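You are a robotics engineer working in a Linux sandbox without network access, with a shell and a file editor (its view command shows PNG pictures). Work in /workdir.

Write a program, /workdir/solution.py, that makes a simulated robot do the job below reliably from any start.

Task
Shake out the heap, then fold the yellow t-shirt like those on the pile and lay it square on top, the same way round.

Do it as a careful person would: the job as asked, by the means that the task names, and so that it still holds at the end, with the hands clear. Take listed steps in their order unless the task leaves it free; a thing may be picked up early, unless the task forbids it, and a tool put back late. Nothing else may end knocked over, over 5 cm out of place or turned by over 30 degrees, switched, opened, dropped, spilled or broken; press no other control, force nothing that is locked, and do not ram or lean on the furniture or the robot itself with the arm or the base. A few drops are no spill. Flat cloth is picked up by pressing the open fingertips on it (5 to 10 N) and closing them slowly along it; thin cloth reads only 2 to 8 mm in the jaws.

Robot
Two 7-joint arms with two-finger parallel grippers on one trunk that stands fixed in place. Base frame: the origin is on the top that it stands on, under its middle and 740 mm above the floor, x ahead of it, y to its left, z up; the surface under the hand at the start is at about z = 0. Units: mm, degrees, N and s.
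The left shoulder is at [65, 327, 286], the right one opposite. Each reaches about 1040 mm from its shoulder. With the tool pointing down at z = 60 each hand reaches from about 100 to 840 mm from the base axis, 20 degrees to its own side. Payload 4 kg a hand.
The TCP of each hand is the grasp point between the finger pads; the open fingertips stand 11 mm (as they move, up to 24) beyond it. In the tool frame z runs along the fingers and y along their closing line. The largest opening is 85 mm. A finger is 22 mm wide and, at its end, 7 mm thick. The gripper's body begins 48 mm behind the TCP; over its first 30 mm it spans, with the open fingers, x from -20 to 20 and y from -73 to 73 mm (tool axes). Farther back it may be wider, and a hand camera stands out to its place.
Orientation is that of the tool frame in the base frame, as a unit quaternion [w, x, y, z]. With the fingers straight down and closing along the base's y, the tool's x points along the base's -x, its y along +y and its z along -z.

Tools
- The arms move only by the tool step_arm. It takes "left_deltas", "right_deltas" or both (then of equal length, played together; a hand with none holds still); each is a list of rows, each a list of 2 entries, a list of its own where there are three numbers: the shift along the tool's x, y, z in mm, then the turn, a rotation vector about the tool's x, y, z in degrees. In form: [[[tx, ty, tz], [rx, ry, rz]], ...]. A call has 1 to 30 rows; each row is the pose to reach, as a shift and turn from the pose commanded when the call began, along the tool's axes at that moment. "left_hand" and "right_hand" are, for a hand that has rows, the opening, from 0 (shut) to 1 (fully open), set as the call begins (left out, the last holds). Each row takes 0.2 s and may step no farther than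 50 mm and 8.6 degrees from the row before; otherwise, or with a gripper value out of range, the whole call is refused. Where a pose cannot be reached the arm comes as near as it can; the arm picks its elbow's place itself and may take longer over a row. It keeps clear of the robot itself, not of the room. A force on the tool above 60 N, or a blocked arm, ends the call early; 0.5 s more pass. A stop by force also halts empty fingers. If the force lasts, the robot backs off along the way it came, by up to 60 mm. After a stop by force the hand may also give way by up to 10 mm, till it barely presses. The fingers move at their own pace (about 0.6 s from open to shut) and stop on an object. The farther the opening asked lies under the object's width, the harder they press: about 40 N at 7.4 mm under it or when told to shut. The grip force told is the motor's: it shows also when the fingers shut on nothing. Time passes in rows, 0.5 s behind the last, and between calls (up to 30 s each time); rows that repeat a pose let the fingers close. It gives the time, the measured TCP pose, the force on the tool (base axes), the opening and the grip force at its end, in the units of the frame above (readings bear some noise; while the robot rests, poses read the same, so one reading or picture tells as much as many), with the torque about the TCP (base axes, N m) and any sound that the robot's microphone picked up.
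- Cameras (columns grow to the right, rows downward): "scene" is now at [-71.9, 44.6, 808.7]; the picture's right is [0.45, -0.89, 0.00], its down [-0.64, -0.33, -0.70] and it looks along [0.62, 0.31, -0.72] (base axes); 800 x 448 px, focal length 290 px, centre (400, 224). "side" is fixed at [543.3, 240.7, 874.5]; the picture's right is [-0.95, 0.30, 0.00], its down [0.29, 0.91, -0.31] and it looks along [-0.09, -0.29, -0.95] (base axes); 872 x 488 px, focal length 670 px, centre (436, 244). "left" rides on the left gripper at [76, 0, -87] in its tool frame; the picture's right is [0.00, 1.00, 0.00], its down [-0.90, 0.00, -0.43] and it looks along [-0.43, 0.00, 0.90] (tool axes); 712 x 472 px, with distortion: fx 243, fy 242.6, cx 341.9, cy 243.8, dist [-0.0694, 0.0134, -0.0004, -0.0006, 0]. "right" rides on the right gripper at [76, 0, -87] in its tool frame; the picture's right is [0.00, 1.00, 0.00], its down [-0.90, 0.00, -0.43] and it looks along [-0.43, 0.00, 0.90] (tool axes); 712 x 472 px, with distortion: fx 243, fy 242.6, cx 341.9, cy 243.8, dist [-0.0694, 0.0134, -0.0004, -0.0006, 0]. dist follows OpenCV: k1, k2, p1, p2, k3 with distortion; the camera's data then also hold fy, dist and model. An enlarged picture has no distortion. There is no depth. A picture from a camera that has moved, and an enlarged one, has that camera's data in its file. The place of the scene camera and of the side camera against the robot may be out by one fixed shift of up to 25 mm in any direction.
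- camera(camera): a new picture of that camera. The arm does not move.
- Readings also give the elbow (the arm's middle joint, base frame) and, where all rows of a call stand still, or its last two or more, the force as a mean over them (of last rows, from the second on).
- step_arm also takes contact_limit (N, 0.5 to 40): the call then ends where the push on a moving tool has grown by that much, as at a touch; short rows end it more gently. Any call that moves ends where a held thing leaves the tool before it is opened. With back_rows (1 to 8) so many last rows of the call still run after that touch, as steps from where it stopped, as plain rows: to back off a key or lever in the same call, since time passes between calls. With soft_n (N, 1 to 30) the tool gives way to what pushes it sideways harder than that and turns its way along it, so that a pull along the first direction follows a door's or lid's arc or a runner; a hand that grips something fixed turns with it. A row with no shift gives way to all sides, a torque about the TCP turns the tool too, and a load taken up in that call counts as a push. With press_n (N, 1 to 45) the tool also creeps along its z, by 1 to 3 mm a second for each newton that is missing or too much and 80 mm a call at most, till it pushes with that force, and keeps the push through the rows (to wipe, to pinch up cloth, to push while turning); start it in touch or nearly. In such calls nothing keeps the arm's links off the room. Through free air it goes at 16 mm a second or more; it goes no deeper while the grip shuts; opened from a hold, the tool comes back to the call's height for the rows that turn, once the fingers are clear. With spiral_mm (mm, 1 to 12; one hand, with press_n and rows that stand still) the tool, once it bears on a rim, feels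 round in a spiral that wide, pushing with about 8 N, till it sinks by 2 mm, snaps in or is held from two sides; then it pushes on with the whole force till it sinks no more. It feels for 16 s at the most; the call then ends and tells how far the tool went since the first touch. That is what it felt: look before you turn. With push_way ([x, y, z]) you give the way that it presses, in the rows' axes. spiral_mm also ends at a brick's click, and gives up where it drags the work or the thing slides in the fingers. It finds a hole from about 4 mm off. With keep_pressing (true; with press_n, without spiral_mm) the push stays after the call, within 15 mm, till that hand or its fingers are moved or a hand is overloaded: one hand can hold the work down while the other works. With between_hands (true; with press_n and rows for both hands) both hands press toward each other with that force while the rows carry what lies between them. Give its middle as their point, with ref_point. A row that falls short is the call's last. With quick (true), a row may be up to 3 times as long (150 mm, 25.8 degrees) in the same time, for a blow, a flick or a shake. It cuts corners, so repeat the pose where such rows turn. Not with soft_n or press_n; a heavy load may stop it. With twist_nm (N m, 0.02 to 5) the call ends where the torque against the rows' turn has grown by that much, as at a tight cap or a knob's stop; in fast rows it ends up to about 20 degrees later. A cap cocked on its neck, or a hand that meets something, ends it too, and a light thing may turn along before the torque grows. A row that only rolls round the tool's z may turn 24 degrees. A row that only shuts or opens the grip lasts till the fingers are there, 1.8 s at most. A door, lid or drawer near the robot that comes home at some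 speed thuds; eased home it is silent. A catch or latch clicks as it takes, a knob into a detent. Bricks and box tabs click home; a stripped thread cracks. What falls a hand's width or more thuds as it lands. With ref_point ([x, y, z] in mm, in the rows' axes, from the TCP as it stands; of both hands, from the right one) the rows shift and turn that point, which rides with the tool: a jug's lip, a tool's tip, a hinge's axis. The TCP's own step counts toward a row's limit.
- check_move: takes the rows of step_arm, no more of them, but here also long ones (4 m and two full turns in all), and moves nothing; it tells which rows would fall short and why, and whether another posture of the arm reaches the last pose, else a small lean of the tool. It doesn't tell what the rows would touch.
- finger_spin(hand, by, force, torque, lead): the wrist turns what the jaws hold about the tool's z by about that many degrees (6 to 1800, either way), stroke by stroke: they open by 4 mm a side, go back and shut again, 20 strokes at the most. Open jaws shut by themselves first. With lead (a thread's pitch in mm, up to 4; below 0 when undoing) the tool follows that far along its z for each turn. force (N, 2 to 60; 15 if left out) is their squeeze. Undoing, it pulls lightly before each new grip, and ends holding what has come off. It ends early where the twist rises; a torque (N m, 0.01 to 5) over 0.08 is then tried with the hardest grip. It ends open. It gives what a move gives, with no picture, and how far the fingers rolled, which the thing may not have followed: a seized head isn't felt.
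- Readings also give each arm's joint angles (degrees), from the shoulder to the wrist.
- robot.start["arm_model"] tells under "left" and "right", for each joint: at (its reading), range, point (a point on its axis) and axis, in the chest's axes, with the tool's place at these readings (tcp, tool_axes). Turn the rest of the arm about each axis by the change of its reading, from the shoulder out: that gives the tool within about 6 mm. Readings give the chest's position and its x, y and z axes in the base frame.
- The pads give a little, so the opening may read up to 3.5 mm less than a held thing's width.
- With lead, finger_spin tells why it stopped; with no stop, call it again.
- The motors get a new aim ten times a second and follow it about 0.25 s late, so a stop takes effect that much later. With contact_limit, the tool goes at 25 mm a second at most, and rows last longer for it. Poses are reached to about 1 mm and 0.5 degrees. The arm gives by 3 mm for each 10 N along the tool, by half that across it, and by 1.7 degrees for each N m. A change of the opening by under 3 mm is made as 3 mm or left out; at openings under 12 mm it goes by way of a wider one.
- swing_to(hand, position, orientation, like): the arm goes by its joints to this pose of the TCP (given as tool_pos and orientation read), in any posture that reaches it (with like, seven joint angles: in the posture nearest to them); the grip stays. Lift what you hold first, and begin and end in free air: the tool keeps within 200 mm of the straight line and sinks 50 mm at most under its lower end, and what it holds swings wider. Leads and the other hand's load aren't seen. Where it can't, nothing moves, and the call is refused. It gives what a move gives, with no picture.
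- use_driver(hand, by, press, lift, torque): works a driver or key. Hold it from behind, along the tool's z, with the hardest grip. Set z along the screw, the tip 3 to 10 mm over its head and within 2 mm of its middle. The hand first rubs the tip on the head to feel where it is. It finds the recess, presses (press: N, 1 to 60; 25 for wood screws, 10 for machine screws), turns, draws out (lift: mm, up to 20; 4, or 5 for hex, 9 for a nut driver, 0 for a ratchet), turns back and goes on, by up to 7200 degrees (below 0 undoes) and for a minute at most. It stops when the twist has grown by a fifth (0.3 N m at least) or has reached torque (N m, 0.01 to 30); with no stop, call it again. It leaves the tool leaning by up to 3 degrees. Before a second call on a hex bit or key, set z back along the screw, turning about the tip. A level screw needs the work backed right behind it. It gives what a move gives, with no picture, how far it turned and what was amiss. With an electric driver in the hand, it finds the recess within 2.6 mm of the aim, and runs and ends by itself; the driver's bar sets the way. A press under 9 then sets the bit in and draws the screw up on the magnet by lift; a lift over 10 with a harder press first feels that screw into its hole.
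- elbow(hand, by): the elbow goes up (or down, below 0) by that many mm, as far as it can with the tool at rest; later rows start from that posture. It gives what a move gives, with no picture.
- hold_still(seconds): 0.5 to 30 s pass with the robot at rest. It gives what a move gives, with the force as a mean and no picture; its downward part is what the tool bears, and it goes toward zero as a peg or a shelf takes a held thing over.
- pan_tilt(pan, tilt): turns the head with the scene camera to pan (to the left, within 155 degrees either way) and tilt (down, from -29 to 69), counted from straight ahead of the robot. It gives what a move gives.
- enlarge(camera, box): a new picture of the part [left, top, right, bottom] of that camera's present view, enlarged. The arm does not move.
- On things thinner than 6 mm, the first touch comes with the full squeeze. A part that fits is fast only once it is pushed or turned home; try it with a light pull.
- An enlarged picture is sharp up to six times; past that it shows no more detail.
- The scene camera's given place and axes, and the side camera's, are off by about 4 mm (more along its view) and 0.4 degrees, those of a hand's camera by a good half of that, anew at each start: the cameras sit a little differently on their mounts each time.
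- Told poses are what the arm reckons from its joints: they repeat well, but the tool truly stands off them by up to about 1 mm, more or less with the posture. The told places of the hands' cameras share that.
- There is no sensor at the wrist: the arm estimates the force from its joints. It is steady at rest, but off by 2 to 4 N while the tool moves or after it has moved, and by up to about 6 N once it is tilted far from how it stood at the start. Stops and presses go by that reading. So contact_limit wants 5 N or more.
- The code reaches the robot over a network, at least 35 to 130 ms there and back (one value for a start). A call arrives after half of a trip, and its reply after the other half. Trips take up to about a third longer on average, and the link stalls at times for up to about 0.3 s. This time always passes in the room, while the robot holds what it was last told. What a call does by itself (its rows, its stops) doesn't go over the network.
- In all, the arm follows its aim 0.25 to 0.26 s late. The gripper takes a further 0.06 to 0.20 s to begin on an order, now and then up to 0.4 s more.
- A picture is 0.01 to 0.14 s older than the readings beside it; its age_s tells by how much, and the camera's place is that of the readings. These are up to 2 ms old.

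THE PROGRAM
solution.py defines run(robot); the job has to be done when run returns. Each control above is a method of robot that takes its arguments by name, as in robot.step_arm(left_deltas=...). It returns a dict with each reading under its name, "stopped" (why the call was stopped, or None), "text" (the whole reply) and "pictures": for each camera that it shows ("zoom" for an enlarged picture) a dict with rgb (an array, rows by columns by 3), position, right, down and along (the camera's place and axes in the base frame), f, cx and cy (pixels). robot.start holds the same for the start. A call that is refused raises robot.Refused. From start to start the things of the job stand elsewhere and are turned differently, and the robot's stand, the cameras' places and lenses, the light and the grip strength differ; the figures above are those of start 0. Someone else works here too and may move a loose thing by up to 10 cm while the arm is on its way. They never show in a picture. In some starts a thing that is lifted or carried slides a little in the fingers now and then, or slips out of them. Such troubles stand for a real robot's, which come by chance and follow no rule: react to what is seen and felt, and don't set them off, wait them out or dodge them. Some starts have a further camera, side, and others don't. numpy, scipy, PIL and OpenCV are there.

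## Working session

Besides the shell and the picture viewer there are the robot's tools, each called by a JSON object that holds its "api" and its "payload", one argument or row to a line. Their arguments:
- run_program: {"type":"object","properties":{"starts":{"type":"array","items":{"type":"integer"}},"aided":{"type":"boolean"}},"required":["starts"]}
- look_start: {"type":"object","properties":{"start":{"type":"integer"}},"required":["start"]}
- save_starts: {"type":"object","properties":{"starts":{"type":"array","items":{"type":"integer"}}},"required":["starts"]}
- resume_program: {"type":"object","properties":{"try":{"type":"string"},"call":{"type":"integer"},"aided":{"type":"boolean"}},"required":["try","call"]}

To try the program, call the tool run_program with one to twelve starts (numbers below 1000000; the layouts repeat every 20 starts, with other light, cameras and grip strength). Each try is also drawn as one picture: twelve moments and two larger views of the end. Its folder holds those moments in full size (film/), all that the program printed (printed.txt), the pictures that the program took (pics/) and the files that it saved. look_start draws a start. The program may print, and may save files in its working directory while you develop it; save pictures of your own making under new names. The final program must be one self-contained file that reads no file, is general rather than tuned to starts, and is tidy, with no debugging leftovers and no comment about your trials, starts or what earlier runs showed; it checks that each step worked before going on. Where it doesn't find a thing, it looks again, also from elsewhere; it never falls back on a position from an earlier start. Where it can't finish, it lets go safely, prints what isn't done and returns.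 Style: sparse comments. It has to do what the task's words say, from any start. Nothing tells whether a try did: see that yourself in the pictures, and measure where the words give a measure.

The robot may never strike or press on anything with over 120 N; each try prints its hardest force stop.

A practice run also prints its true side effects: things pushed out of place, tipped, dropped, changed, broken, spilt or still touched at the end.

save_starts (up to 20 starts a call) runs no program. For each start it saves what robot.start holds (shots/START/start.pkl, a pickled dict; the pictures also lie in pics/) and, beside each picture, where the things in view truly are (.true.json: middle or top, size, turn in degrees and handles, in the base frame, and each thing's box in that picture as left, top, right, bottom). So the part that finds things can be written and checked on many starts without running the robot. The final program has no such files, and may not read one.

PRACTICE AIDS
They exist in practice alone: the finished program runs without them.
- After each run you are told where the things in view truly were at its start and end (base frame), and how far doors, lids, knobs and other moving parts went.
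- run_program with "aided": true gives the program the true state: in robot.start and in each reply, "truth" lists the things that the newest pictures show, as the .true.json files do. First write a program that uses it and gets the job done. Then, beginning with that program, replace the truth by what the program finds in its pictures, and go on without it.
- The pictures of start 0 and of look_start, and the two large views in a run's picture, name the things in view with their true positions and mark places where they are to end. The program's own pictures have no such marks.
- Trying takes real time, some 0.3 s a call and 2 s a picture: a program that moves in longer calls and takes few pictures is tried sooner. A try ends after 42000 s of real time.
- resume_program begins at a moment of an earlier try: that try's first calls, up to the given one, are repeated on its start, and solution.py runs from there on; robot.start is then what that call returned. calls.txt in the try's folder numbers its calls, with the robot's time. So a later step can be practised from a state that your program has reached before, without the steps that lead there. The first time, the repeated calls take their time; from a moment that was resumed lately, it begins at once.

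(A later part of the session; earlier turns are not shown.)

```bash
cd /workdir && cat src/job.py
```

```text
# ---------------------------------------------------------------- the job

OPENING = 38.0  # of the jaws, for a pinch
RIM = 3.0  # cloth left under the outer fingertip at an edge
BITE = RIM + OPENING
PINCH_BACK = 40.0  # from the packet's collar end to where it is carried
TRIES = 12
GIVE_UP = 125  #DEV


class Stuck(Exception):
    pass


class Folder:
    def __init__(self, robot):
        self.arms = Arms(robot)
        self.room = None
        self.gripping = set()

    # ---- looking

    def survey(self):
        arms = self.arms
        for hand in HANDS:
            arms.swing(hand, arms.plain(hand, arms.shoulder[hand][:2] + (270, 0), 420))
        arms.now = arms.robot.pan_tilt(pan=0, tilt=55)
        pics = [arms.picture('scene')]
        for x, y in ((330, 300), (640, 200), (400, 520), (450, 130)):
            arms.move({LEFT: arms.viewpoint(LEFT, vec(x, y), 450), RIGHT: arms.viewpoint(RIGHT, vec(x, -y), 450)}, step=100)
            pics += [arms.picture(hand) for hand in HANDS]
            if len(pics) >= 5:
                self.room = Room(find_table(pics), arms)
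                pile = find_pile(pics, self.room.inside)
                if pile is not None:
                    self.note_pile(pile)
                    return pics
        raise Stuck('the pile was not found')

    def note_pile(self, pile):
        """Also plans where to fold: which hand takes the collar end, and the shirt's frame for either way of laying it."""
        self.room.put_pile(pile)
        self.width = pile.size[0] + 8
        self.handed = np.sign(across(pile.frame.y)[1])
        plans = {hand: [self.bench(hand, side) for side in (1, -1)] for hand in HANDS}
        self.collar_hand = min(HANDS, key=lambda hand: min(cost for cost, _ in plans[hand]))
        self.benches = dict(zip((1, -1), plans[self.collar_hand]))
        log('pile', pile.frame.origin, round(bearing(pile.frame.y)), pile.size, pile.height, 'collar hand', self.collar_hand, [(round(c, 1), f and f.origin, f and round(bearing(f.y))) for c, f in self.benches.values()])  #DEV

    def bench(self, top, side):
        hem, half = OTHER[top], self.width / 2
        needs = [('flat', x, y, 1) for x in (-half, 0, half) for y in (0, 110, 220, 330, 440)]
        needs += [('lie', x, y, 1) for x, y in ((172, 150), CUFF, (0, LENGTH), (-170, 0))]
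        needs += [(('pinch', hem), 155, 15, 1), (('pinch', top), 188, 380, 1), (('low', hem), -135, 15, 1), (('low', top), -175, 380, 1),
                  (('high', hem), 310, 15, 1), (('high', top), 310, 380, 1)]
        for hand, sign in ((LEFT, 1), (RIGHT, -1)):
            x = -sign * self.handed * side * 85
            needs += [(('pinch', hand), x, 435, 1), (('pinch', hand), x * 1.1, 25, 1)]
        return self.room.place(needs, lambda x, y: crossing(y if top == LEFT else -y) + crossing(-self.handed * across(y)), [side])

    def view(self, centre, line=vec(0, 1), apart=130):
        line = line * np.sign(line[1] + 1e-6)
        self.arms.move({h: self.arms.viewpoint(h, centre + line * apart * s) for h, s in zip(HANDS, (1, -1))},
                       step=100, grip={h: 85 for h in HANDS})
        return [self.arms.picture(hand) for hand in HANDS]

    def look(self, centre, line, z=3):
        pics = self.view(centre, line)
        self.watch_pile(pics)
        sight = Sight(pics, self.room, centre, z)
        dump(sight)  #DEV
        if len(sight.points) < 1500:
            raise Lost('the shirt is not where it was laid')
        return sight

    def watch_pile(self, pics):
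        """Finds the pile anew if bare table shows where it stood."""
        pile = self.room.pile
        grid = Grid(pile.frame.origin, 170, 4)
        top = pile.distance(grid.xy) < -12
        views = [look_down(pic, grid, pile.height) for pic in pics]
        bare = [(top & seen & ~solid(yellow(rgb), 1)).sum() / top.sum() for rgb, seen in views if seen[top].mean() > .6]
        if bare and min(bare) > .06:
            self.measure_pile()

    def measure_pile(self):
        """Looks at the pile from straight above and from beside."""
        arms, old = self.arms, self.room.pile
        near = min(HANDS, key=lambda h: norm(old.frame.origin - self.room.bases[h]))
        arms.move({OTHER[near]: self.rest(OTHER[near])}, step=100)
        pics = []
        for aside in (-110, 110):
            target = old.frame.origin + aside * way(arms.heading(near, old.frame.origin) + 90)
            arms.move({near: arms.viewpoint(near, target, 340)}, step=100, grip={near: 85})
            pics.append(arms.picture(near))
        pile = find_pile(pics, self.room.inside, old)
        if pile is not None and np.abs(pile.size - old.size).max() < 25:
            if norm(pile.frame.origin - old.frame.origin) > 20:
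                self.note_pile(pile)
            self.room.pile = pile
        log('pile now', pile and (pile.frame.origin, round(bearing(pile.frame.y), 1), pile.size, pile.height))  #DEV

    # ---- gripping

    def rest(self, hand):
        return self.arms.plain(hand, self.room.bases[hand] + way(30 if hand == LEFT else -30) * 300, 380)

    def go(self, *ways, **options):
        """A move that keeps above the pile and makes sure that the cloth is still held."""
        arms, fine, at = self.arms, [], dict(self.arms.pose)
        for goal in ways:
            path = [{h: at[h] + (p - at[h]) * k for h, p in goal.items()} for k in np.linspace(0, 1, 13)[1:]]
            low = [w for w in path if any(p[2] < self.room.floor(p[:2]) for p in w.values())]
            fine += [{h: pose(p, max(p[2], self.room.floor(p[:2])), p[3], p[4:]) for h, p in w.items()} for w in low[::2] + [goal]]
            at.update(goal)
        arrived = arms.move(*fine, **options)
        held = {h for h in self.gripping if arms.width(h) > 1}
        if held != self.gripping:
            self.gripping = held
            raise Lost('the cloth slipped out')
        if not arrived and 'contact_limit' not in options:
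            raise Lost('a hand did not get there')

    def stance(self, hand, xy, closing, turn=0.0, later=None):
        """The pose for a pinch with both fingertips level; it leaves the wrist room to turn on the way to a later place."""
        arms = self.arms
        heading = arms.heading(hand, xy)
        then = heading if later is None else arms.heading(hand, later)
        yaws = heading + wrap(closing + vec(90, -90) - heading)
        yaw = min(yaws, key=lambda y: max(abs(y - heading) + 10, abs(y + turn - then)))
        yaw = np.clip(yaw, heading - WRIST_PLAY, heading + WRIST_PLAY)
        for share in np.linspace(0, 1, 7):
            p = pose(xy, 0, yaw + share * wrap(heading - yaw, 180))
            lean = arms.reaching_lean(hand, p, along=p[3], limit=14 + 36 * share)
            if lean is not None:
                return pose(xy, 0, p[3], lean)
        return pose(xy, 0, heading)

    def pinch(self, spots, inward=None, thickness=3.0, opening=OPENING, still=False):
        """Presses the open fingertips on the cloth and shuts them; a hand that misses tries farther inward.

        With still, the inner fingertip keeps its place, so that the cloth is not dragged.
        """
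        arms = self.arms
        for attempt in range(3):
            above = {h: pose(p, 85 + thickness, p[3], p[4:]) for h, p in spots.items()}
            over = {h: pose(p, max(p[2], .6 * arms.pose[h][2]), p[3], p[4:]) for h, p in above.items()}
            self.go(over, step=100, grip={h: opening for h in spots})
            if min(self.room.pile.distance(p[:2]) for p in spots.values()) < 50:
                self.go({h: arms.at(h, z=self.room.pile.height + 25) for h in spots})
                self.go({h: arms.at(h, z=thickness + 1) for h in spots}, contact_limit=10)
            else:
                self.go({h: arms.at(h, z=thickness + 14) for h in spots}, {h: arms.at(h, z=thickness + 1) for h in spots})
            arms.move(*[{h: arms.at(h) for h in spots}] * 2, press_n=7)
            sweep = {h: inward[h] * opening / 2 * still for h in spots}
            arms.move(*[{h: arms.at(h, p[:2] + sweep[h] * k, arms.tip(h)[2]) for h, p in spots.items()} for k in (.1, .5, 1)],
                      press_n=7, grip={h: 0 for h in spots})
            arms.move({h: arms.at(h, z=arms.tip(h)[2] + 6) for h in spots})
            self.gripping |= {h for h in spots if arms.width(h) > 1}
            spots = {h: pose(p[:2] + inward[h] * 10, 0, p[3], p[4:]) for h, p in spots.items() if h not in self.gripping}
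            if not spots:
                return
            self.go({h: arms.at(h, z=60) for h in spots})
        raise Lost('the cloth could not be pinched')

    def release(self, hands=HANDS, slide=None, opening=36):
        """Opens the jaws; a slide then unrolls the edge that they held."""
        arms = self.arms
        self.gripping -= set(hands)
        arms.move(grip={h: opening for h in hands})
        slid = {h: arms.at(h, arms.pose[h][:2] + (0 if slide is None else slide), arms.pose[h][2] + 3) for h in hands}
        arms.move(slid, {h: pose(p, p[2] + 90, p[3], p[4:]) for h, p in slid.items()})

    # ---- from a heap to an open shirt

    def search(self):
        """The loose shirt anywhere on the table."""
        for x, y in ((480, 0), (480, 330), (400, -380), (680, 0), (250, 0)):
            pics = self.view(vec(x, y), apart=170)
            self.watch_pile(pics)
            sight = Sight(pics, self.room, (x, y), 15, 560)
            if len(sight.points) > 1000:
                return self.look(sight.points.mean(0), vec(0, 1), 10)
        raise Stuck('the shirt is not on the table')

    def handier(self, xy):
        return min(HANDS, key=lambda h: self.room.cost(('low', h), xy) + 3 * (h == LEFT))

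    def take_heap(self, xy):
        """Feels for the top of the heap; tells which hand holds it, if any."""
        arms, hand = self.arms, self.handier(xy)
        self.go({hand: arms.viewpoint(hand, xy, 330), OTHER[hand]: self.rest(OTHER[hand])}, step=100)
        sight = Sight([arms.picture(hand)], self.room, xy, 35, 300)
        if len(sight.points) < 1000:
            return None
        xy = sight.points.mean(0)
        self.go({hand: arms.plain(hand, xy, 170)}, step=100)
        for z in (62, 30):
            self.go({hand: arms.plain(hand, xy, z)}, grip={hand: 60})
            arms.move(grip={hand: 0})
            arms.move({hand: arms.at(hand, z=z + 40)})
            if arms.width(hand) > 1:
                self.gripping.add(hand)
                return hand
            arms.move(grip={hand: 60})
        self.release([hand])
        return None

    def take_corner(self, sight, corners=()):
        """Pinches one of these corners, or else the end that sticks out most; tells whether it was an end."""
        middle = sight.points.mean(0)
        ends = [(c, 6) for c in corners] + [(sight.points[np.argmax(sight.points @ way(a))], 0) for a in range(0, 360, 15)]
        options = []
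        for tip, trust in ends:
            near = sight.points[norm(sight.points - tip) < 45]
            inward = unit(near.mean(0) - tip)
            blunt = len(near) * sight.grid.res ** 2 / 300 + 30 * (1 - sight.read(sight.known, tip - inward * 10)[0])
            options += [(self.room.cost(('pinch', h), tip + inward * 22) + blunt - trust - norm(tip - middle) / 40, h, tip, inward) for h in HANDS]
        cost, hand, tip, inward = min(options, key=lambda o: o[0])
        spot = tip + inward * 22
        if cost > 15:
            depth = ndi.distance_transform_edt(sight.cloth)[sight.cloth] * sight.grid.res
            costs = {h: self.room.cost(('pinch', h), sight.points) + short(depth, 35) for h in HANDS}
            hand = min(HANDS, key=lambda h: costs[h].min())
            spot = sight.points[costs[hand].argmin()]
        self.go({OTHER[hand]: self.rest(OTHER[hand])}, step=100)
        self.pinch({hand: self.stance(hand, spot, bearing(inward) + 90)}, {hand: inward}, thickness=8, opening=50)
        return cost <= 15

    def take_tail(self, top):
        """Lifts the shirt to this height and draws it out on the table; the other hand pinches the end that hung lowest."""
        arms, room, (hand,) = self.arms, self.room, self.gripping
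        free, low = OTHER[hand], top * .27
        travel = top - low + 20
        needs = [(('high', hand), 0, 0, 1), (('low', hand), 0, travel, .5), (('pinch', free), 0, 50, 1), (('pinch', free), 0, 160, 1)]
        needs += [('flat', x, y, .3) for x in (-110, 0, 110) for y in (30, travel / 3, travel * 2 / 3, travel)]
        _, line = room.place(needs, lambda x, y: crossing(y if hand == LEFT else -y), [1])
        yaw = self.stance(hand, line(0, 0), bearing(line.x), later=line(0, travel))[3]
        self.go({hand: arms.at(hand, z=max(arms.pose[hand][2], top * .45)), free: self.rest(free)},
                {hand: pose(line(0, 0), top, yaw)}, step=70, grip={free: 85})
        self.go({hand: pose(line(0, travel), low, yaw)})
        self.go({free: arms.viewpoint(free, line(0, 70), 260)}, step=100)
        sight = Sight([arms.picture(free)], room, line(0, 100), 6, 300)
        dump(sight)  #DEV
        points = sight.points[line.local(sight.points)[:, 1] < travel - 150]
        if len(points) < 100:
            raise Lost('no end of the shirt lies within reach')
        tip = points[np.argmax(norm(points - line(0, travel)))]
        inward = unit(points[norm(points - tip) < 45].mean(0) - tip)
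        spot = tip + inward * 22
        if room.cost(('pinch', free), spot) > 25:
            raise Lost('no end of the shirt lies within reach')
        self.pinch({free: self.stance(free, spot, bearing(line.x))}, {free: inward}, thickness=5, opening=50)
        return free

    def span(self):
        return norm(self.arms.pose[LEFT][:3] - self.arms.pose[RIGHT][:3])

    def line(self):
        return unit(self.arms.pose[LEFT][:2] - self.arms.pose[RIGHT][:2])

    def pair(self, centre, z, span, line=None):
        """Poses of both hands on a level line; they turn with it."""
        line = self.line() if line is None else line
        turn = wrap(bearing(line) - bearing(self.line()))
        return {h: pose(centre + s * line * span / 2, z, self.arms.pose[h][3] + turn) for h, s in zip(HANDS, (1, -1))}

    def hang(self, centre, z, line):
        """Lifts the shirt by both hands, draws it taut and shakes it out; gives the span between the hands."""
        arms, span = self.arms, self.span() - 20
        start = (arms.pose[LEFT][:2] + arms.pose[RIGHT][:2]) / 2
        between = unit(self.line() + line)
        self.go(self.pair((start + centre) / 2, z * .7, span, between), self.pair(centre, z, span, line), step=70)
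        for _ in range(2):
            before = span
            self.go(self.pair(centre, z, 620), step=25, contact_limit=7)
            span = self.span() - 14
            if _ and span < before + 25:
                break
            flick = across(line)
            ups, downs = self.pair(centre + flick * 45, z + 55, span - 25), self.pair(centre - flick * 45, z - 15, span - 25)
            self.go(ups, downs, downs, ups, ups, downs, downs, ups, ups, self.pair(centre, z, span - 15), step=140)
        log('span', round(span))  #DEV
        return span

    def lay(self, frame, grips, far):
        """Draws the hanging shirt down along the frame's -x, so that it trails flat as far as x = far."""
        turn = wrap(bearing(frame(*grips[LEFT]) - frame(*grips[RIGHT])) - bearing(self.line()))
        yaws = {h: self.arms.pose[h][3] + turn for h in HANDS}
        self.go({h: pose(frame(far + 70, y), far - x + 30, yaws[h]) for h, (x, y) in grips.items()}, step=70)
        self.go({h: pose(frame(x + 25, y), 22, yaws[h]) for h, (x, y) in grips.items()},
                {h: pose(frame(x, y), 10, yaws[h]) for h, (x, y) in grips.items()})

    def spread(self, frame, depth):
        """Shakes the shirt out, lays it down in the frame and tells how it lies."""
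        span = self.hang(frame(depth * .5, 0), depth + 60, frame.y)
        self.lay(frame, {LEFT: (0, span / 2), RIGHT: (0, -span / 2)}, depth)
        self.release(slide=-frame.x * 25)
        line = frame.y if depth < span else frame.x
        shirt = Shirt(self.look(frame(depth * .5, 0), line), frame, span)
        log('shirt fit', round(shirt.fit, 2), shirt.grips, shirt.shift)  #DEV
        return shirt

    def spread_by_ends(self):
        needs = [('lie', x, y, 1) for x, y in ((0, -260), (0, -130), (0, 0), (0, 130), (0, 260), (160, -172), (160, 0), (160, 172), (330, 0))]
        for hand, s in zip(HANDS, (1, -1)):
            needs += [(('low', hand), 0, s * 250, 1), (('high', hand), 400, s * 250, 1), (('pinch', hand), 305, s * 155, 1),
                      (('pinch', hand), 10, s * 235, .05), ('flat', 335, s * 175, .5)]
        return self.spread(self.room.place(needs, lambda x, y: crossing(y))[1], 335)

    def spread_by_hem(self, corners, body):
        """Takes both hem corners, given by hand, and lays the shirt so that one of its sides can be taken next."""
        top, plans = self.collar_hand, []
        for s in (1, -1):
            needs = [('lie', x, y, 1) for x in (-20, 120, 260, 400) for y in (-172, 0, 172)] + [('lie', 440, 0, 3), ('lie', 290, -s * 250, .3)]
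            needs += [(('pinch', OTHER[top]), 0, s * 155, 1), (('pinch', top), 355, s * 200, 1)]
            for hand, t in zip(HANDS, (1, -1)):
                needs += [(('low', hand), 0, t * 155, 1), (('high', hand), 500, t * 155, 1)]
            plans.append(self.room.place(needs, lambda x, y: crossing(y) + crossing(x if top == LEFT else -x)))
        frame = min(plans, key=lambda plan: plan[0])[1]
        line = unit(corners[LEFT] - corners[RIGHT])
        inward = across(line) * np.sign(across(line) @ (body - corners[LEFT]))
        turn = wrap(bearing(frame.y) - bearing(line))
        spots = {h: self.stance(h, corners[h] - s * line * 17 + inward * (RIM + OPENING / 2), bearing(inward), turn, frame(0, s * 155))
                 for h, s in zip(HANDS, (1, -1))}
        self.pinch(spots, {h: unit(inward - s * line) for h, s in zip(HANDS, (1, -1))})
        return self.spread(frame, LENGTH - 30)

    # ---- folding

    def sleeve_grip(self, sight, frame, side):
        """The place (x, y) on the upper edge of a sleeve that is best for folding it in, and its cost."""
        local = frame.local(sight.points) * [side, 1]
        options = []
        for y in (360, 372, 384, 396, 408):
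            row = local[np.abs(local[:, 1] - y) < 5, 0]
            if len(row) and row.max() > 150:
                x = min(row.max(), 245)
                cost = self.room.cost(('pinch', self.collar_hand), frame(side * (x - BITE / 2), y))
                options.append((cost + abs(y - 384) / 20 + short(x, 205) / 4, vec(side * x, y)))
        return min(options, key=lambda o: o[0], default=(np.inf, None))

    def side_grips(self, sight, frame, side):
        """Where the two hands take one side of the shirt, as points on its edge, and the cost of that."""
        cost, sleeve = self.sleeve_grip(sight, frame, side)
        hem = sight.corner(frame(side * HEM[0], 0), unit(frame.x * side - frame.y))
        if hem is None or sleeve is None:
            return np.inf, None
        hem = frame.local(hem) + (0, 16)
        cost += self.room.cost(('pinch', OTHER[self.collar_hand]), frame(*hem) - frame.x * side * BITE / 2)
        cost += crossing(frame.y if self.collar_hand == LEFT else -frame.y)
        return cost, {self.collar_hand: sleeve, OTHER[self.collar_hand]: hem}

    def take_edge(self, frame, grips, inward, turn=0.0, later=None, thickness=3.0):
        spots = {h: self.stance(h, frame(*g) + inward * (RIM + OPENING / 2), bearing(inward), turn, later and later[h]) for h, g in grips.items()}
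        self.pinch(spots, {h: inward for h in HANDS}, thickness, still=True)

    def turn_over(self, crease, inward, height):
        """Carries the held edge in an arc over the crease, a point on which is given, and lets it go."""
        arms = self.arms
        flap = {h: (crease - arms.pose[h][:2]) @ inward for h in HANDS}
        arc = [{h: arms.at(h, arms.pose[h][:2] + inward * flap[h] * (1 - np.cos(a)), height + .75 * flap[h] * np.sin(a)) for h in HANDS}
               for a in np.radians([35, 70, 110, 145, 180])]
        self.go(*arc, step=40)
        self.release(slide=inward * 40)

    def fold_first_side(self, sight, frame):
        """Takes the flat shirt by one side, lays it face down on the bench and folds that side in; None if no side can be taken."""
        face_up = print_shows(sight, frame, 290)
        options = []
        for side in (1, -1):
            cost, grips = self.side_grips(sight, frame, side)
            bench_cost, bench = self.benches[np.sign(-side * frame.x @ across(frame.y)) * (-1 if face_up else 1)]
            options.append((cost + bench_cost, cost, side, grips, bench))
        log('sides', face_up, [np.round(o[:2], 1).tolist() for o in options])  #DEV
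        _, cost, side, grips, bench = min(options, key=lambda o: o[0])
        if cost > 30:
            return None
        held = {h: vec(BITE - abs(x), y) for h, (x, y) in grips.items()}
        self.take_edge(frame, grips, -side * frame.x, wrap(bearing(bench.y) - bearing(frame.y)), {h: bench(*held[h]) for h in HANDS})
        self.hang(bench(60, 200), 450, unit(bench(*held[LEFT]) - bench(*held[RIGHT])))
        self.lay(bench, held, CUFF[0])
        self.turn_over(bench(-self.width / 2, 0), bench.x, 10)
        return bench

    def fold_second_side(self, frame):
        sight = self.look(frame(50, LENGTH / 2), frame.y, 5)
        fold, bulge = sight.border(frame, 0, -1, 30, 400)
        seam, _ = sight.border(frame, 0, 1, 30, 250)
        y = unit(frame(fold[1], 400) - frame(fold[0], 30))
        x = across(y) * np.sign(across(y) @ frame.x)
        frame = Frame(frame(fold[0], 30) + x * self.width / 2 - y * 30, x, y)
        frame.origin = frame(0, sight.border(frame, 1, -1, -70, 130)[0].mean())
        seam, _ = sight.border(frame, 0, 1, 30, 250)
        length = frame.local(sight.points)[:, 1].max()
        log('after fold 1: fold', fold, 'bulge', round(bulge), 'seam', seam, 'length', round(length))  #DEV
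        if print_shows(sight, frame, 290) or bulge > 14 or np.abs(seam - HEM[0]).max() > 28 or abs(length - LENGTH) > 35:
            raise Lost('the first side is not folded straight')
        cost, grips = self.side_grips(sight, frame, 1)
        if cost > 40:
            raise Lost('the second side cannot be taken')
        self.take_edge(frame, grips, -frame.x)
        self.turn_over(frame(self.width / 2, 0), -frame.x, 10)
        return frame

    def rectangle(self, sight, frame, length):
        """The folded shirt's own frame, with y = 0 at its lower end, its size, and how far it is from square."""
        for _ in range(2):
            (left, bulge_left), (right, bulge_right) = (sight.border(frame, 0, side, 35, length - 55) for side in (-1, 1))
            middle = (left + right) / 2
            y = unit(frame(middle[1], length - 55) - frame(middle[0], 35))
            frame = Frame(frame(middle[0], 35) - y * 35, across(y) * np.sign(across(y) @ frame.x), y)
            end, bulge_end = sight.border(frame, 1, -1, -70, 70)
            frame.origin = frame(0, end.mean())
        size = vec((right - left).mean(), np.percentile(frame.local(sight.points)[:, 1], 99.7))
        log('   rectangle', left, right, end, size, np.array([bulge_left, bulge_right, bulge_end]))  #DEV
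        return frame, size, max(bulge_left, bulge_right, bulge_end, abs(np.diff(right - left)[0]) / 2)

    def fold_in_half(self, frame):
        """Carries the shoulders over to the hem; gives the packet's frame, with y from the crease to the collar."""
        sight = self.look(frame(0, LENGTH / 2), frame.y, 7)
        frame, size, crooked = self.rectangle(sight, frame, LENGTH)
        if abs(size[0] - self.width) > 22 or abs(size[1] - LENGTH) > 35 or crooked > 18:
            raise Lost('the sides are not folded straight')
        local, grips = frame.local(sight.points), {}
        for hand, s in zip(HANDS, (1, -1)):
            x = s * np.sign(frame.x[1]) * (size[0] / 2 - 24)
            grips[hand] = vec(x, local[np.abs(local[:, 0] - x) < 6, 1].max())
        self.take_edge(frame, grips, -frame.y, later={h: frame(grips[h][0], 40) for h in HANDS}, thickness=8)
        self.turn_over(frame(0, size[1] / 2), -frame.y, 20)
        return Frame(frame(0, size[1] / 2), frame.x, -frame.y)

    def stack(self, frame):
        """Takes the packet by the corners of its collar end and trails it down on the pile."""
        arms = self.arms
        sight = self.look(frame(0, LENGTH / 4), frame.x, 12)
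        frame, size, crooked = self.rectangle(sight, frame, LENGTH / 2)
        if np.abs(size - (self.width, self.room.pile.size[1] + 8)).max() > 25 or crooked > 18 or not print_shows(sight, frame, 60):
            raise Lost('the shirt is not folded square')
        self.measure_pile()
        pile = self.room.pile
        sides = {LEFT: self.handed, RIGHT: -self.handed}
        back, half = PINCH_BACK, size[0] / 2 - RIM - OPENING / 2
        turn = wrap(bearing(pile.frame.y) - bearing(frame.y))
        starts = {h: frame(0, size[1] - back) + s * across(frame.y) * half for h, s in sides.items()}
        goal = pile.frame(0, size[1] / 2 - back)
        ends = {h: goal + s * across(pile.frame.y) * half for h, s in sides.items()}
        spots = {h: self.stance(h, starts[h], bearing(frame.x), turn, ends[h]) for h in HANDS}
        self.go({h: self.arms.viewpoint(h, frame(0, size[1] / 2) + s * across(frame.y) * 130, 300) for h, s in sides.items()}, step=100)
        self.pinch(spots, {h: -s * across(frame.y) for h, s in sides.items()}, thickness=12, still=True)
        depth, span = size[1] - back, self.span()
        high = pile.height + depth + 30
        self.go(self.pair(frame(0, depth * .6), depth * .7, span), self.pair(frame(0, depth * .4), high, span))
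        here, there = frame(0, depth * .4), goal - pile.frame.y * (depth + 25)
        carry = [self.pair(here + (there - here) * k, high, span, way(bearing(self.line()) + turn * k)) for k in np.linspace(0, 1, 7)[1:]]
        down = [self.pair(goal - pile.frame.y * d, pile.height + z, span, way(bearing(self.line()) + turn)) for d, z in ((20, 36), (0, 20))]
        far = max(HANDS, key=lambda h: norm(ends[h] - self.room.bases[h]))
        for tilt in (0, 20, 35, 45, 55):
            for w, share in zip(carry + down, [*np.linspace(0, .7, 7)[1:], 1, 1]):
                w[far][4:] = pile.frame.y * tilt * share
            if arms.can(*carry, *down):
                break
        self.go(*carry)
        self.go(*down, step=30)
        self.release(opening=40)
        self.go({h: self.rest(h) for h in HANDS}, step=100)
        self.measure_pile()  #DEV

    # ---- the whole job

    def take_ends(self, sight=None, corners=()):
        """Gets two far ends of the shirt into the hands, from whatever state."""
        if len(self.gripping) == 2:
            self.release([LEFT])
        at_end = bool(self.gripping)
        if not self.gripping:
            at_end = self.take_corner(sight or self.search(), corners)
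        if not at_end:
            self.release([OTHER[self.take_tail(420)]])
        self.take_tail(620)

    def open_up(self, shirt):
        """The next way to lay the shirt down, from the way it lies."""
        sight = shirt.sight
        hems = [shirt.corner(HEM, side) for side in (1, -1)] if shirt.fit > .7 else []
        hems = [c for c in hems if c is not None]
        if len(hems) == 2 and norm(hems[0] - hems[1]) > 200:
            inner = [c + unit(sight.points.mean(0) - c) * 25 for c in hems]
            costs = [self.room.cost(('pinch', LEFT), inner[i]) + self.room.cost(('pinch', RIGHT), inner[1 - i])
                     + crossing(hems[i] - hems[1 - i]) / 2 for i in (0, 1)]
            log('hems', hems, np.round(costs, 1).tolist())  #DEV
            i = int(np.argmin(costs))
            if costs[i] < 40:
                return self.spread_by_hem({LEFT: hems[i], RIGHT: hems[1 - i]}, shirt.place(vec(0, 120)))
        cuffs = [shirt.corner(CUFF, side) for side in (1, -1)] if shirt.fit > .7 else []
        self.take_ends(sight, [c for c in cuffs if c is not None] + hems)
        return self.spread_by_ends()

    def work(self):
        pics = self.survey()
        heap = Sight(pics[1:], self.room, (450, 0), 35, 700).points
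        shirt = None
        for attempt in range(TRIES):
            if self.arms.now['time'] > GIVE_UP: break  #DEV
            try:
                if attempt == 0 and len(heap) > 1000 and self.take_heap(heap.mean(0)):
                    self.release([OTHER[self.take_tail(400)]])
                if shirt is None:
                    self.take_ends()
                    shirt = self.spread_by_ends()
                    continue
                frame = shirt.spread_out()
                frame = frame and self.fold_first_side(shirt.sight, frame)
                if frame is None:
                    shirt = self.open_up(shirt)
                    continue
                self.stack(self.fold_in_half(self.fold_second_side(frame)))
                return
            except Lost as trouble:
                log('LOST', trouble)  #DEV
                shirt = None
        raise Stuck('the shirt is not folded and stacked')


def run(robot):
    robot = Logged(robot)  #DEV
    folder = Folder(robot)
    try:
        folder.work()
    except Stuck as trouble:
        print('Not done:', trouble)
```

```bash
cd /workdir && cat src/vision.py src/room.py src/shirt.py; cat build.sh tools/brief.sh tools/tops.py; ls runs
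```

```text
# ---------------------------------------------------------------- pictures

def project(pic, pts):
    d = np.asarray(pts, float) - pic['position']
    z = d @ pic['along']
    x, y = d @ pic['right'] / np.maximum(z, 1), d @ pic['down'] / np.maximum(z, 1)
    ok = z > 10
    if pic.get('dist') is not None:
        k1, k2, p1, p2, k3 = pic['dist']
        r = np.minimum(x * x + y * y, 5)
        ok &= r < 5
        s = 1 + r * (k1 + r * (k2 + r * k3))
        x, y = x * s + 2 * p1 * x * y + p2 * (r + 2 * x * x), y * s + p1 * (r + 2 * y * y) + 2 * p2 * x * y
    u, v = pic['cx'] + pic['f'] * x, pic['cy'] + pic.get('fy', pic['f']) * y
    return np.where(ok, u, -1e4), np.where(ok, v, -1e4)


def sample(pic, pts, image=None):
    """The picture's values at these places, and whether each is in view."""
    image = pic['rgb'] if image is None else image
    u, v = project(pic, pts)
    seen = (u > 1) & (v > 1) & (u < image.shape[1] - 1) & (v < image.shape[0] - 1)
    u, v = (np.clip(c - .5, -9, 9999).astype(np.float32) for c in (u, v))
    return cv2.remap(image, u, v, cv2.INTER_LINEAR, borderMode=cv2.BORDER_REPLICATE), seen


class Grid:
    """A level raster: columns along the heading, rows along the heading plus 90 degrees."""

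    def __init__(self, centre, half, res, heading=0.0):
        self.centre, self.res = np.array(centre[:2], float), res
        self.axes = np.array([way(heading), way(heading + 90)])
        self.n = int(half / res)
        k = np.arange(-self.n, self.n + 1)
        self.xy = self.place(np.stack(np.meshgrid(k, k), -1) + self.n)

    def place(self, cell):
        return self.centre + (np.asarray(cell, float) - self.n) * self.res @ self.axes

    def cell(self, xy):
        return (np.asarray(xy, float)[..., :2] - self.centre) @ self.axes.T / self.res + self.n

    def at(self, z):
        return np.dstack([self.xy, np.broadcast_to(z, self.xy.shape[:2])])

    def fill(self, polygon):
        mask = np.zeros(self.xy.shape[:2], np.uint8)
        return cv2.fillPoly(mask, [np.round(self.cell(polygon) * 8).astype(np.int32)], 1, shift=3) > 0


def disc(radius):
    n = 2 * int(round(radius)) + 1
    return cv2.getStructuringElement(cv2.MORPH_ELLIPSE, (n, n))


def morph(mask, op, radius):
    return cv2.morphologyEx(mask.astype(np.uint8), op, disc(radius)) > 0


def hsv(rgb):
    return np.moveaxis(cv2.cvtColor(rgb.astype(np.float32) / 255, cv2.COLOR_RGB2HSV), -1, 0)


def yellow(rgb):
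    hue, saturation, value = hsv(rgb)
    return (hue > 27) & (hue < 64) & (saturation > .4) & (value > .12)


def on_hand(pic):
    return pic.get('dist') is not None


def own_gripper(pic):
    """Pixels of a hand camera's picture that its gripper covers."""
    rows, cols = pic['rgb'].shape[:2]
    if not on_hand(pic):
        return np.zeros((rows, cols), bool)
    x, y = np.meshgrid((np.arange(cols) - pic['cx']) / pic['f'], (np.arange(rows) - pic['cy']) / pic['f'])
    fingers = (np.abs(x) > .28 - .25 * (y - .1)) & (np.abs(x) < .52 + 1.6 * (y - .1)) & (y > .08)
    return fingers | (y > .55)


def look_down(pic, grid, z):
    """The picture laid on a level at height z, and where it shows that level."""
    rgb, seen = sample(pic, grid.at(z))
    hidden, _ = sample(pic, grid.at(z), own_gripper(pic).astype(np.uint8))
    return rgb, seen & (hidden == 0)


def find_table(pics):
    """The table's outline, as the outward normals of its four edges and their offsets."""
    grid = Grid((250, 0), 900, 4)
    near = norm(grid.xy - (220, 0)) < 220
    votes, slopes = [], []
    for pic in pics:
        rgb, seen = look_down(pic, grid, 0)
        seen &= ~morph(yellow(rgb), cv2.MORPH_DILATE, 4) & (norm(grid.xy - pic['position'][:2]) < 1.6 * pic['position'][2])
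        if (near & seen).sum() < 300:
            continue
        log = np.log(pic['rgb'].astype(np.float32) + 10)
        grey = log.mean(2)
        grain = cv2.medianBlur(np.abs(cv2.GaussianBlur(grey, (0, 0), .7) - cv2.GaussianBlur(grey, (0, 0), 2)), 5)
        tone = np.dstack([cv2.GaussianBlur(log - grey[..., None], (0, 0), 1.2), grey * .1, np.minimum(grain, .02) * 3])
        tone = np.dstack([sample(pic, grid.at(0), tone[..., i].copy())[0] for i in range(5)])
        apart = norm(tone - np.median(tone[near & seen], axis=0))
        votes.append(np.where(seen, np.clip(2 - apart / .03, 0, 1), np.nan))
        if on_hand(pic):
            slopes.append((seen, np.gradient(ndi.gaussian_filter(tone[..., :4], (1, 1, 0)), axis=(1, 0))))
    known = np.isfinite(votes).any(0)
    places, top = grid.xy[known], np.nanmean(np.array(votes)[:, known], 0) - .6

    def outline(heading):
        normals = np.array([way(heading + 90 * k) for k in range(4)])
        reach = places[::3] @ normals.T
        offsets, total = np.full(4, 200.0), 0
        for k in list(range(4)) * 3:
            within = np.delete(reach < offsets, k, 1).all(1)
            gain = np.cumsum(np.bincount(((reach[within, k] + 2000) / 4).astype(int), top[::3][within], 1000))
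            offsets[k], total = (550 + gain[550:].argmax() + 1) * 4 - 2000, gain[550:].max()
        return total, heading, offsets

    def first_edge(heading, offsets, k):
        """The innermost straight step in tone that the hands' pictures share."""
        normals = np.array([way(heading + 90 * i) for i in range(4)])
        reach = grid.xy @ normals.T
        within = np.delete(reach < offsets - 20, k, 2).all(2) & (reach[..., k] > 200)
        steps = []
        for seen, (dx, dy) in slopes:
            line = (reach[within & seen, k] / 3).astype(int)
            slope = (dx * normals[k, 0] + dy * normals[k, 1])[within & seen]
            count = np.bincount(line, minlength=600)
            steps.append(np.where(count > 25, norm(np.stack([np.bincount(line, s, 600) for s in slope.T], 1)) / (count + 1), np.nan))
        shared = np.isfinite(steps).sum(0) > 1
        step = np.zeros(600)
        step[shared] = np.exp(np.nanmean(np.log(np.array(steps)[:, shared] + 1e-4), 0))
        step[int(offsets[k] / 3) + 12:] = 0
        if step.max() < .003:
            return 0, offsets[k]
        first = np.argmax(step > max(.003, .5 * step.max()))
        return step.max(), (first + step[first:first + 6].argmax() + .5) * 3

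    _, heading, offsets = max((outline(a) for a in np.arange(0, 90, 3.0)), key=lambda o: o[0])
    edges = {turn: np.array([first_edge(turn, offsets, k) for k in range(4)]) for turn in heading + np.arange(-3, 3.1, 1)}
    heading = max(edges, key=lambda turn: edges[turn][:, 0].sum())
    return np.array([way(heading + 90 * k) for k in range(4)]), edges[heading][:, 1]


# ---------------------------------------------------------------- table and pile

class Frame:
    """Level axes, of either handedness."""

    def __init__(self, origin, x, y):
        self.origin, self.x, self.y, self.axes = origin, x, y, np.array([x, y])

    def __call__(self, x, y):
        return self.origin + x * self.x + y * self.y

    def local(self, xy):
        return (xy - self.origin) @ self.axes.T


class Pile:
    """A box whose frame has y toward the collar."""

    def __init__(self, x, y, heading, width, length, height):
        self.frame = Frame(vec(x, y), way(heading - 90), way(heading))
        self.size, self.height = vec(width, length), height

    def distance(self, xy):
        beyond = np.abs(self.frame.local(xy)) - self.size / 2
        return norm(np.maximum(beyond, 0)) + np.minimum(beyond.max(-1), 0)

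    def sight_gap(self, eye, xy, z=0.0):
        """How far the lines from the eye to these places at height z pass beside the pile."""
        levels = (eye[2] - np.linspace(8, self.height, 4)) / (eye[2] - z)
        return np.min([self.distance(eye[:2] + (xy - eye[:2]) * k) for k in levels], 0)


def solid(mask, radius):
    return morph(ndi.binary_fill_holes(morph(mask, cv2.MORPH_CLOSE, radius)), cv2.MORPH_OPEN, 1)


def ink(rgb, cloth, res):
    """How strongly each cell of the cloth is printed on: darker and greyer than the cloth around it."""
    usual = cv2.medianBlur(rgb, 2 * int(22 / res) + 1).astype(np.float32) + 5
    rgb = rgb.astype(np.float32) + 5
    greyer = rgb[..., 2] / rgb[..., 0] - usual[..., 2] / usual[..., 0]
    darker = 1 - rgb[..., 0] / usual[..., 0]
    return morph(cloth, cv2.MORPH_ERODE, 9 / res) * np.clip(np.minimum(greyer - .03, darker) / .1, 0, 1)


def find_pile(pics, inside, old=None):
    """The folded pile: the squarest yellow thing on the table, with the print at the end away from its collar."""
    grid = Grid((350, 0), 800, 4) if old is None else Grid(old.frame.origin, 280, 4)
    views = [look_down(pic, grid, 35) for pic in pics]
    shown = sum(seen * 1.0 for _, seen in views)
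    cloth = sum((solid(yellow(rgb), 1) & seen) * 1.0 for rgb, seen in views) > .7 * shown
    depth = ndi.distance_transform_edt(solid(cloth & (inside(grid.xy) > 0), 1)) * grid.res
    cores, count = ndi.label(depth > 65)
    best = (.8, None)
    for core in range(1, count + 1):
        blob = (ndi.distance_transform_edt(cores != core) * grid.res < 90) & (depth > 0)
        box = cv2.minAreaRect(grid.xy[morph(blob, cv2.MORPH_OPEN, 4)].astype(np.float32))
        best = max(best, (blob.sum() * grid.res ** 2 / np.prod(np.add(box[1], grid.res)), box), key=lambda b: b[0])
    if best[1] is None:
        return None
    centre, (length, width), heading = best[1]
    return fit_pile(pics, Pile(*centre, heading, width, length, 40 if old is None else old.height))


def fit_pile(pics, guess):
    """Takes the height from the print's parallax, the box from its outline, and the way round from the print's place."""
    grid = Grid(guess.frame.origin, 240, 2)
    rims, prints = [], []
    for pic in filter(on_hand, pics):
        eye = vec(pic['position'])
        rgb, seen = look_down(pic, grid, guess.height)
        cloth = solid(yellow(rgb), 2)
        rim = grid.xy[cloth & ~morph(cloth, cv2.MORPH_ERODE, 1) & morph(seen, cv2.MORPH_ERODE, 3)][::3]
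        rims.append((eye, rim[np.abs(guess.sight_gap(eye, rim, guess.height)) < 25]))
        top = guess.distance(grid.xy) < -5
        if (cloth & seen)[top].mean() > .85:
            prints.append((eye, cv2.GaussianBlur(ink(rgb, cloth & seen & top, grid.res), (0, 0), 1.2)))
    if not prints or sum(len(rim) for _, rim in rims) < 100 or max(p.sum() for _, p in prints) < 5:
        return None

    def printed(z):
        cells = [grid.cell(eye[:2] + (grid.xy - eye[:2]) * (eye[2] - guess.height) / (eye[2] - z)) for eye, _ in prints]
        return sum(cv2.remap(p, c.astype(np.float32), None, cv2.INTER_LINEAR) for (_, p), c in zip(prints, cells))

    def misfit(p):
        return vec(*[Pile(*p, height).sight_gap(eye, rim, guess.height) for eye, rim in rims])

    height = guess.height if len(prints) < 2 else max(np.arange(16, 90, 2.0), key=lambda z: (printed(z) ** 2).sum())
    start = vec(guess.frame.origin, bearing(guess.frame.y), guess.size)
    x, y, heading, width, length = optimize.least_squares(misfit, start, loss='cauchy', f_scale=5, max_nfev=25).x
    away = vec(x, y) - grid.xy.reshape(-1, 2)[cv2.GaussianBlur(printed(height), (0, 0), 12).argmax()]
    quarter = int(np.round(wrap(bearing(away) - heading) / 90))
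    return Pile(x, y, heading + 90 * quarter, *((length, width) if quarter % 2 else (width, length)), height)


def short(value, wanted):
    return (np.maximum(wanted - value, 0) / 10) ** 2


def crossing(line):
    """What it costs to have the left hand in this direction from the right one."""
    return short(-abs(wrap(bearing(line) - 90)), -50) * 2


class Room:
    """The free table, as maps of what it costs to put cloth or a hand at each place."""

    def __init__(self, table, arms):
        self.normals, self.offsets = table
        self.bases = {h: arms.shoulder[h][:2] for h in HANDS}
        self.grid = Grid((300, 0), 1200, 5)

    def inside(self, xy):
        return (self.offsets - xy @ self.normals.T).min(-1)

    def put_pile(self, pile):
        self.pile, xy = pile, self.grid.xy
        edge, beside, mast = self.inside(xy), np.maximum(pile.distance(xy), -40), norm(xy)
        out = {h: norm(xy - self.bases[h]) for h in HANDS}
        posts = np.minimum(mast - 10, np.minimum(*out.values())) - 48
        roomy = .004 * (short(edge, 90) + short(beside, 110))
        self.maps = {'lie': .1 * short(edge, -10) + .1 * short(beside, 15) + .5 * short(posts, 0) + roomy,
                     'flat': short(edge, 8) + short(beside, 22) + short(posts, 15) + roomy}
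        for h in HANDS:
            aside = np.abs(bearing((xy - self.bases[h]).T).T)
            body = short(mast, 170) + short(out[OTHER[h]], 160) + short(out[h], 170) + 9 * short(-aside, -66)
            self.maps['high', h] = body + .03 * short(-out[h], -720)
            self.maps['low', h] = body + .05 * short(out[h], 260) + .05 * short(-out[h], -730) + .02 * short(beside, 30)
            self.maps['pinch', h] = (body + .08 * short(out[h], 270) + .08 * short(-out[h], -700) + short(-out[h], -820)
                                     + short(edge, 30) + short(beside, 48) + roomy)

    def cost(self, kind, xy):
        column, row = np.clip(np.round(self.grid.cell(xy)).astype(int), 0, 2 * self.grid.n).T
        return self.maps[kind][row, column]

    def place(self, needs, facing, sides=(1, -1)):
        """The cheapest frame and its cost, for needs of (map, x, y, weight) and a cost of the axes' directions."""
        n, best = self.grid.n, (np.inf, None)
        for angle, side in itertools.product(np.arange(0, 360, 3.0), sides):
            x, y = side * across(way(angle)), way(angle)
            total = facing(x, y)
            if total > 40:
                continue
            for kind, a, b, weight in needs:
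                column, row = n + np.round((a * x + b * y) / self.grid.res).astype(int)
                total = total + weight * self.maps[kind][row - 110:row + 111:2, column - 70:column + 91:2]
            row, column = np.unravel_index(total.argmin(), total.shape)
            if total.min() < best[0]:
                best = total.min(), Frame(self.grid.place((n - 70 + 2 * column, n - 110 + 2 * row)), x, y)
        return best

    def floor(self, xy):
        """The lowest safe height of the fingertips."""
        return np.interp(self.pile.distance(xy), [18, 30], [self.pile.height + 20, -30])


# ---------------------------------------------------------------- the shirt

# The flat shirt: x from its middle line, y from the hem to the collar.
HEM, CUFF, SLEEVE_TOP = vec(172, 0), vec(258, 327), vec(212, 395)
HALF = np.array([HEM, (175, 288), (211, 277), CUFF, SLEEVE_TOP, (160, 428), (62, 468)])
OUTLINE = np.vstack([HALF, (0, 454), HALF[::-1] * [-1, 1]])
LENGTH = OUTLINE[:, 1].max()
SHEET = Grid((0, LENGTH / 2), 420, 3)
FROM_EDGE = SHEET.res * (ndi.distance_transform_edt(~SHEET.fill(OUTLINE)) - ndi.distance_transform_edt(SHEET.fill(OUTLINE)))


class Sight:
    """The hands' pictures merged into one view of the cloth from above, at height z."""

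    def __init__(self, pics, room, centre, z, half=440):
        self.grid = grid = Grid(centre, half, 2.5)
        slant, cloth, self.ink = np.full(grid.xy.shape[:2], np.inf), False, 0
        for pic in pics:
            eye = vec(pic['position'])
            rgb, seen = look_down(pic, grid, z)
            angle = norm(grid.xy - eye[:2]) / eye[2]
            take = seen & (angle < slant) & (room.pile.sight_gap(eye, grid.xy, z) > 12)
            found = solid(yellow(rgb), 1)
            slant, cloth = np.where(take, angle, slant), np.where(take, found, cloth)
            self.ink = np.where(take, ink(rgb, found, grid.res), self.ink)
        self.known = np.isfinite(slant) & (room.inside(grid.xy) > 0)
        parts, _ = ndi.label(morph(cloth & self.known, cv2.MORPH_OPEN, 2))
        areas = np.bincount(parts.ravel()) * grid.res ** 2
        areas[0] = 0
        self.cloth = cloth & self.known & morph(areas[parts] > max(1200, areas.max() / 8), cv2.MORPH_DILATE, 4)
        self.points = grid.xy[self.cloth]
        self.rim = grid.xy[self.cloth & morph(self.known & ~self.cloth, cv2.MORPH_DILATE, 1)]

    def read(self, image, xy):
        column, row = np.moveaxis(self.grid.cell(xy), -1, 0)
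        return ndi.map_coordinates(image.astype(np.float32), np.atleast_1d(row, column), order=0)

    def corner(self, near, outward, radius=45):
        """The cloth's outermost point near a place, if bare table or the table's edge lies beyond it."""
        points = self.points[norm(self.points - near) < radius]
        if len(points) < 20:
            return None
        reach = points @ outward
        tip = points[reach > reach.max() - 2].mean(0)
        return None if self.read(self.cloth, tip + outward * 8)[0] else tip

    def border(self, frame, axis, side, first, last):
        """One straight border in the frame: its place at both ends of the stretch, and how far cloth sticks out of it."""
        local = frame.local(self.points)
        stations = np.arange(first, last + 1, 8.0)
        slices = [local[np.abs(local[:, 1 - axis] - s) < 4, axis] * side for s in stations]
        if any(len(s) == 0 for s in slices):
            raise Lost('the shirt does not lie where it was laid')
        reach = np.array([s.max() + self.grid.res / 2 for s in slices])
        line = np.polyval(stats.theilslopes(reach, stations, method='joint')[:2], stations)
        return side * line[[0, -1]], (reach - line).max()


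class Lost(Exception):
    pass


class Shirt:
    """Explains a sight as the shirt, doubled over along the line between two grips and laid down behind that line."""

    def __init__(self, sight, lay, span):
        self.sight, self.lay = sight, lay
        raster = Grid((240, 0), 390, 6)
        places = lay.origin + raster.xy @ lay.axes
        known, cloth = sight.read(sight.known, places) > 0, sight.read(sight.cloth, places) > 0

        def overlap(grips, shift):
            layer = self.material(grips).local(OUTLINE)
            move = self.moved(shift)
            model = raster.fill(move.origin + layer @ move.axes) | raster.fill(move.origin + layer * [-1, 1] @ move.axes)
            model &= known & (raster.xy @ move.x > move.origin @ move.x - 12)
            return np.count_nonzero(model & cloth) / (np.count_nonzero(model | cloth) + 1)

        def refine(grips):
            shift, best = np.zeros(3), overlap(grips, np.zeros(3))
            for step in (12, 12, 12, 6, 6):
                for change in np.vstack([np.eye(3), -np.eye(3)]) * [step, step, step / 5]:
                    score = overlap(grips, shift + change)
                    if score > best:
                        shift, best = shift + change, score
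            return best, grips, shift

        ring = cv2.findContours((FROM_EDGE < -18).astype(np.uint8), cv2.RETR_EXTERNAL, cv2.CHAIN_APPROX_NONE)[0][0]
        ring = SHEET.place(ring[::8, 0])
        pairs = [(a, b) for a in ring[ring[:, 0] >= 0] for b in ring if abs(norm(a - b) - span + 12) < 36]
        pairs = sorted(pairs, key=lambda grips: -overlap(grips, np.zeros(3)))[:4] or [(ring[0], ring[len(ring) // 2])]
        self.fit, self.grips, self.shift = max(map(refine, pairs), key=lambda r: r[0])

    @staticmethod
    def material(grips):
        line = unit(grips[1] - grips[0])
        return Frame((grips[0] + grips[1]) / 2, across(line), line)

    @staticmethod
    def moved(shift):
        return Frame(shift[:2], way(shift[2]), way(shift[2] + 90))

    def place(self, point):
        x, y = self.material(self.grips).local(point)
        return self.lay(*self.moved(self.shift)(abs(x), y))

    def corner(self, point, side):
        """Where that corner of the shirt shows, or None."""
        point = point * [side, 1]
        for grip, other in (self.grips, self.grips[::-1]):
            if norm(point - grip) < 60:
                return self.sight.corner(self.place(grip), unit(unit(self.place(grip) - self.place(other)) - self.lay.x * .7), 60)
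        inward = vec(-side, 1) if point[1] == 0 else vec(-side, 0)
        outward = unit(self.place(point) - self.place(point + inward * 45))
        return self.sight.corner(self.place(point), outward)

    def spread_out(self):
        """The shirt's own frame if it lies open and flat, else None."""
        middle = vec(0, LENGTH / 2)
        x, y = (unit(self.place(middle + step) - self.place(middle)) for step in np.eye(2))
        rim = self.sight.rim[::3]
        if len(rim) < 60 or abs(x @ y) > .1:
            return None
        side = np.sign(x @ across(y))

        def frame(p):
            return Frame(p[:2] - way(p[2]) * middle[1], side * across(way(p[2])), way(p[2]))

        def misfit(p):
            return ndi.map_coordinates(FROM_EDGE, SHEET.cell(frame(p).local(rim)).T[::-1], order=1, mode='nearest')

        best = optimize.least_squares(misfit, vec(self.place(middle), bearing(y)), loss='cauchy', f_scale=8, max_nfev=30).x
        local = frame(best).local(rim)
        body = (local[:, 1] < 250) | (np.abs(local[:, 0]) < 150)
        inner = frame(best).origin + SHEET.xy[(FROM_EDGE < -12) & (np.abs(SHEET.xy[..., 0]) < 160)] @ frame(best).axes
        shown = self.sight.read(self.sight.known, inner)
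        covered = self.sight.read(self.sight.cloth, inner).sum() / (shown.sum() + 1)
        true_edge = np.mean(np.abs(misfit(best)[body]) < 20)
        log('   flat', round(shown.mean(), 2), round(covered, 2), round(true_edge, 2))  #DEV
        return frame(best) if shown.mean() > .7 and covered > .92 and true_edge > .72 else None


def print_shows(sight, frame, y):
    """Whether the print lies about this place on the frame's middle line."""
    local = frame.local(sight.points)
    patch = (np.abs(local[:, 0]) < 65) & (np.abs(local[:, 1] - y) < 65)
    log('   ink', round(sight.ink[sight.cloth][patch].mean(), 3))  #DEV
    return patch.any() and sight.ink[sight.cloth][patch].mean() > .03


#!/bin/sh
# dev build by default; "final" strips the #DEV lines
cd /workdir/src
if [ "$1" = final ]; then cat head.py vision.py motion.py room.py shirt.py job.py | grep -v '#DEV' > ../solution.py
else cat head.py devlog.py vision.py motion.py room.py shirt.py job.py > ../solution.py; fi
#!/bin/sh
grep -v '^  #' $1 | cut -c1-200
"tops.py out run n1,n2 n3,n4 ... : merged top views (x up, y left). options c=x,y h=half r=res z= cols="
import sys,glob,json,numpy as np,cv2; sys.path[:0]=['/workdir','/workdir/tools']
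import solution as S
from sheet import sheet
def pic(run,n):
    f=glob.glob(f'/workdir/runs/{run}/pics/{int(n):03d}_*.png')[0]; p=json.load(open(f[:-4]+'.json'))
    p=p.get('camera_data',p)
    for k in('position','right','down','along'): p[k]=np.array(p[k],float)
    p['rgb']=np.ascontiguousarray(cv2.imread(f)[...,::-1]); p['name']=f.split('/')[-1]; return p
def top(pics,c,h,r,z):
    g=S.Grid(c,h,r); best=np.full(g.xy.shape[:2],np.inf); im=np.zeros(g.xy.shape[:2]+(3,),np.uint8)
    for p in pics:
        rgb,seen=S.look_down(p,g,z); a=S.norm(g.xy-p['position'][:2]); t=seen&(a<best); best[t]=a[t]; im[t]=rgb[t]
    im=np.ascontiguousarray(im[::-1,::-1].transpose(1,0,2)[...,::-1])
    for k in range(-1000,1200,100):
        for j in range(-1000,1200,100):
            cv2.circle(im,(int((c[1]+h-j)/r),int((c[0]+h-k)/r)),1,(255,0,0),-1)
    return im
def pairs(run):
    L=sorted(f.split('/')[-1] for f in glob.glob(f'/workdir/runs/{run}/pics/*.png')); out=[]
    for a,b in zip(L,L[1:]):
        if 'left' in a and 'right' in b and int(b[:3])==int(a[:3])+1 and pic(run,a[:3])['position'][2]>300: out.append((a[:3],b[:3]))
    return out
if __name__=='__main__':
    o=dict(c='420,30',h=380,r=1.3,z=4,cols=3); ims=[]; lab=[]
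    for a in sys.argv[2:]:
        if '=' in a: k,v=a.split('='); o[k]=v; continue
        if '_start' in a: run=a; continue
        for ns in (pairs(run)[2:] if a=='all' else [pairs(run)[int(a)]] if a[0]=='-' else [a.split(',')]):
            ims.append(top([pic(run,n) for n in ns],[float(v) for v in o['c'].split(',')],float(o['h']),float(o['r']),float(o['z']))); lab.append(run[4:]+' '+','.join(ns))
    cv2.imwrite(sys.argv[1],sheet(ims,int(o['cols']),ims[0].shape[1],lab))
002_start0
003_start0
003_start15
003_start4
003_start8
004_start0
004_start1
004_start10
004_start11
004_start12
004_start13
004_start15
004_start18
004_start2
004_start3
004_start7
004_start9
005_start0
005_start1
005_start2
005_start3
005_start4
005_start5
005_start6
005_start7
005_start8
005_start9
006_start14
006_start16
006_start18
006_start19
006_start26
006_start36
007_start0
007_start12
007_start18
007_start2
007_start4
007_start7
```

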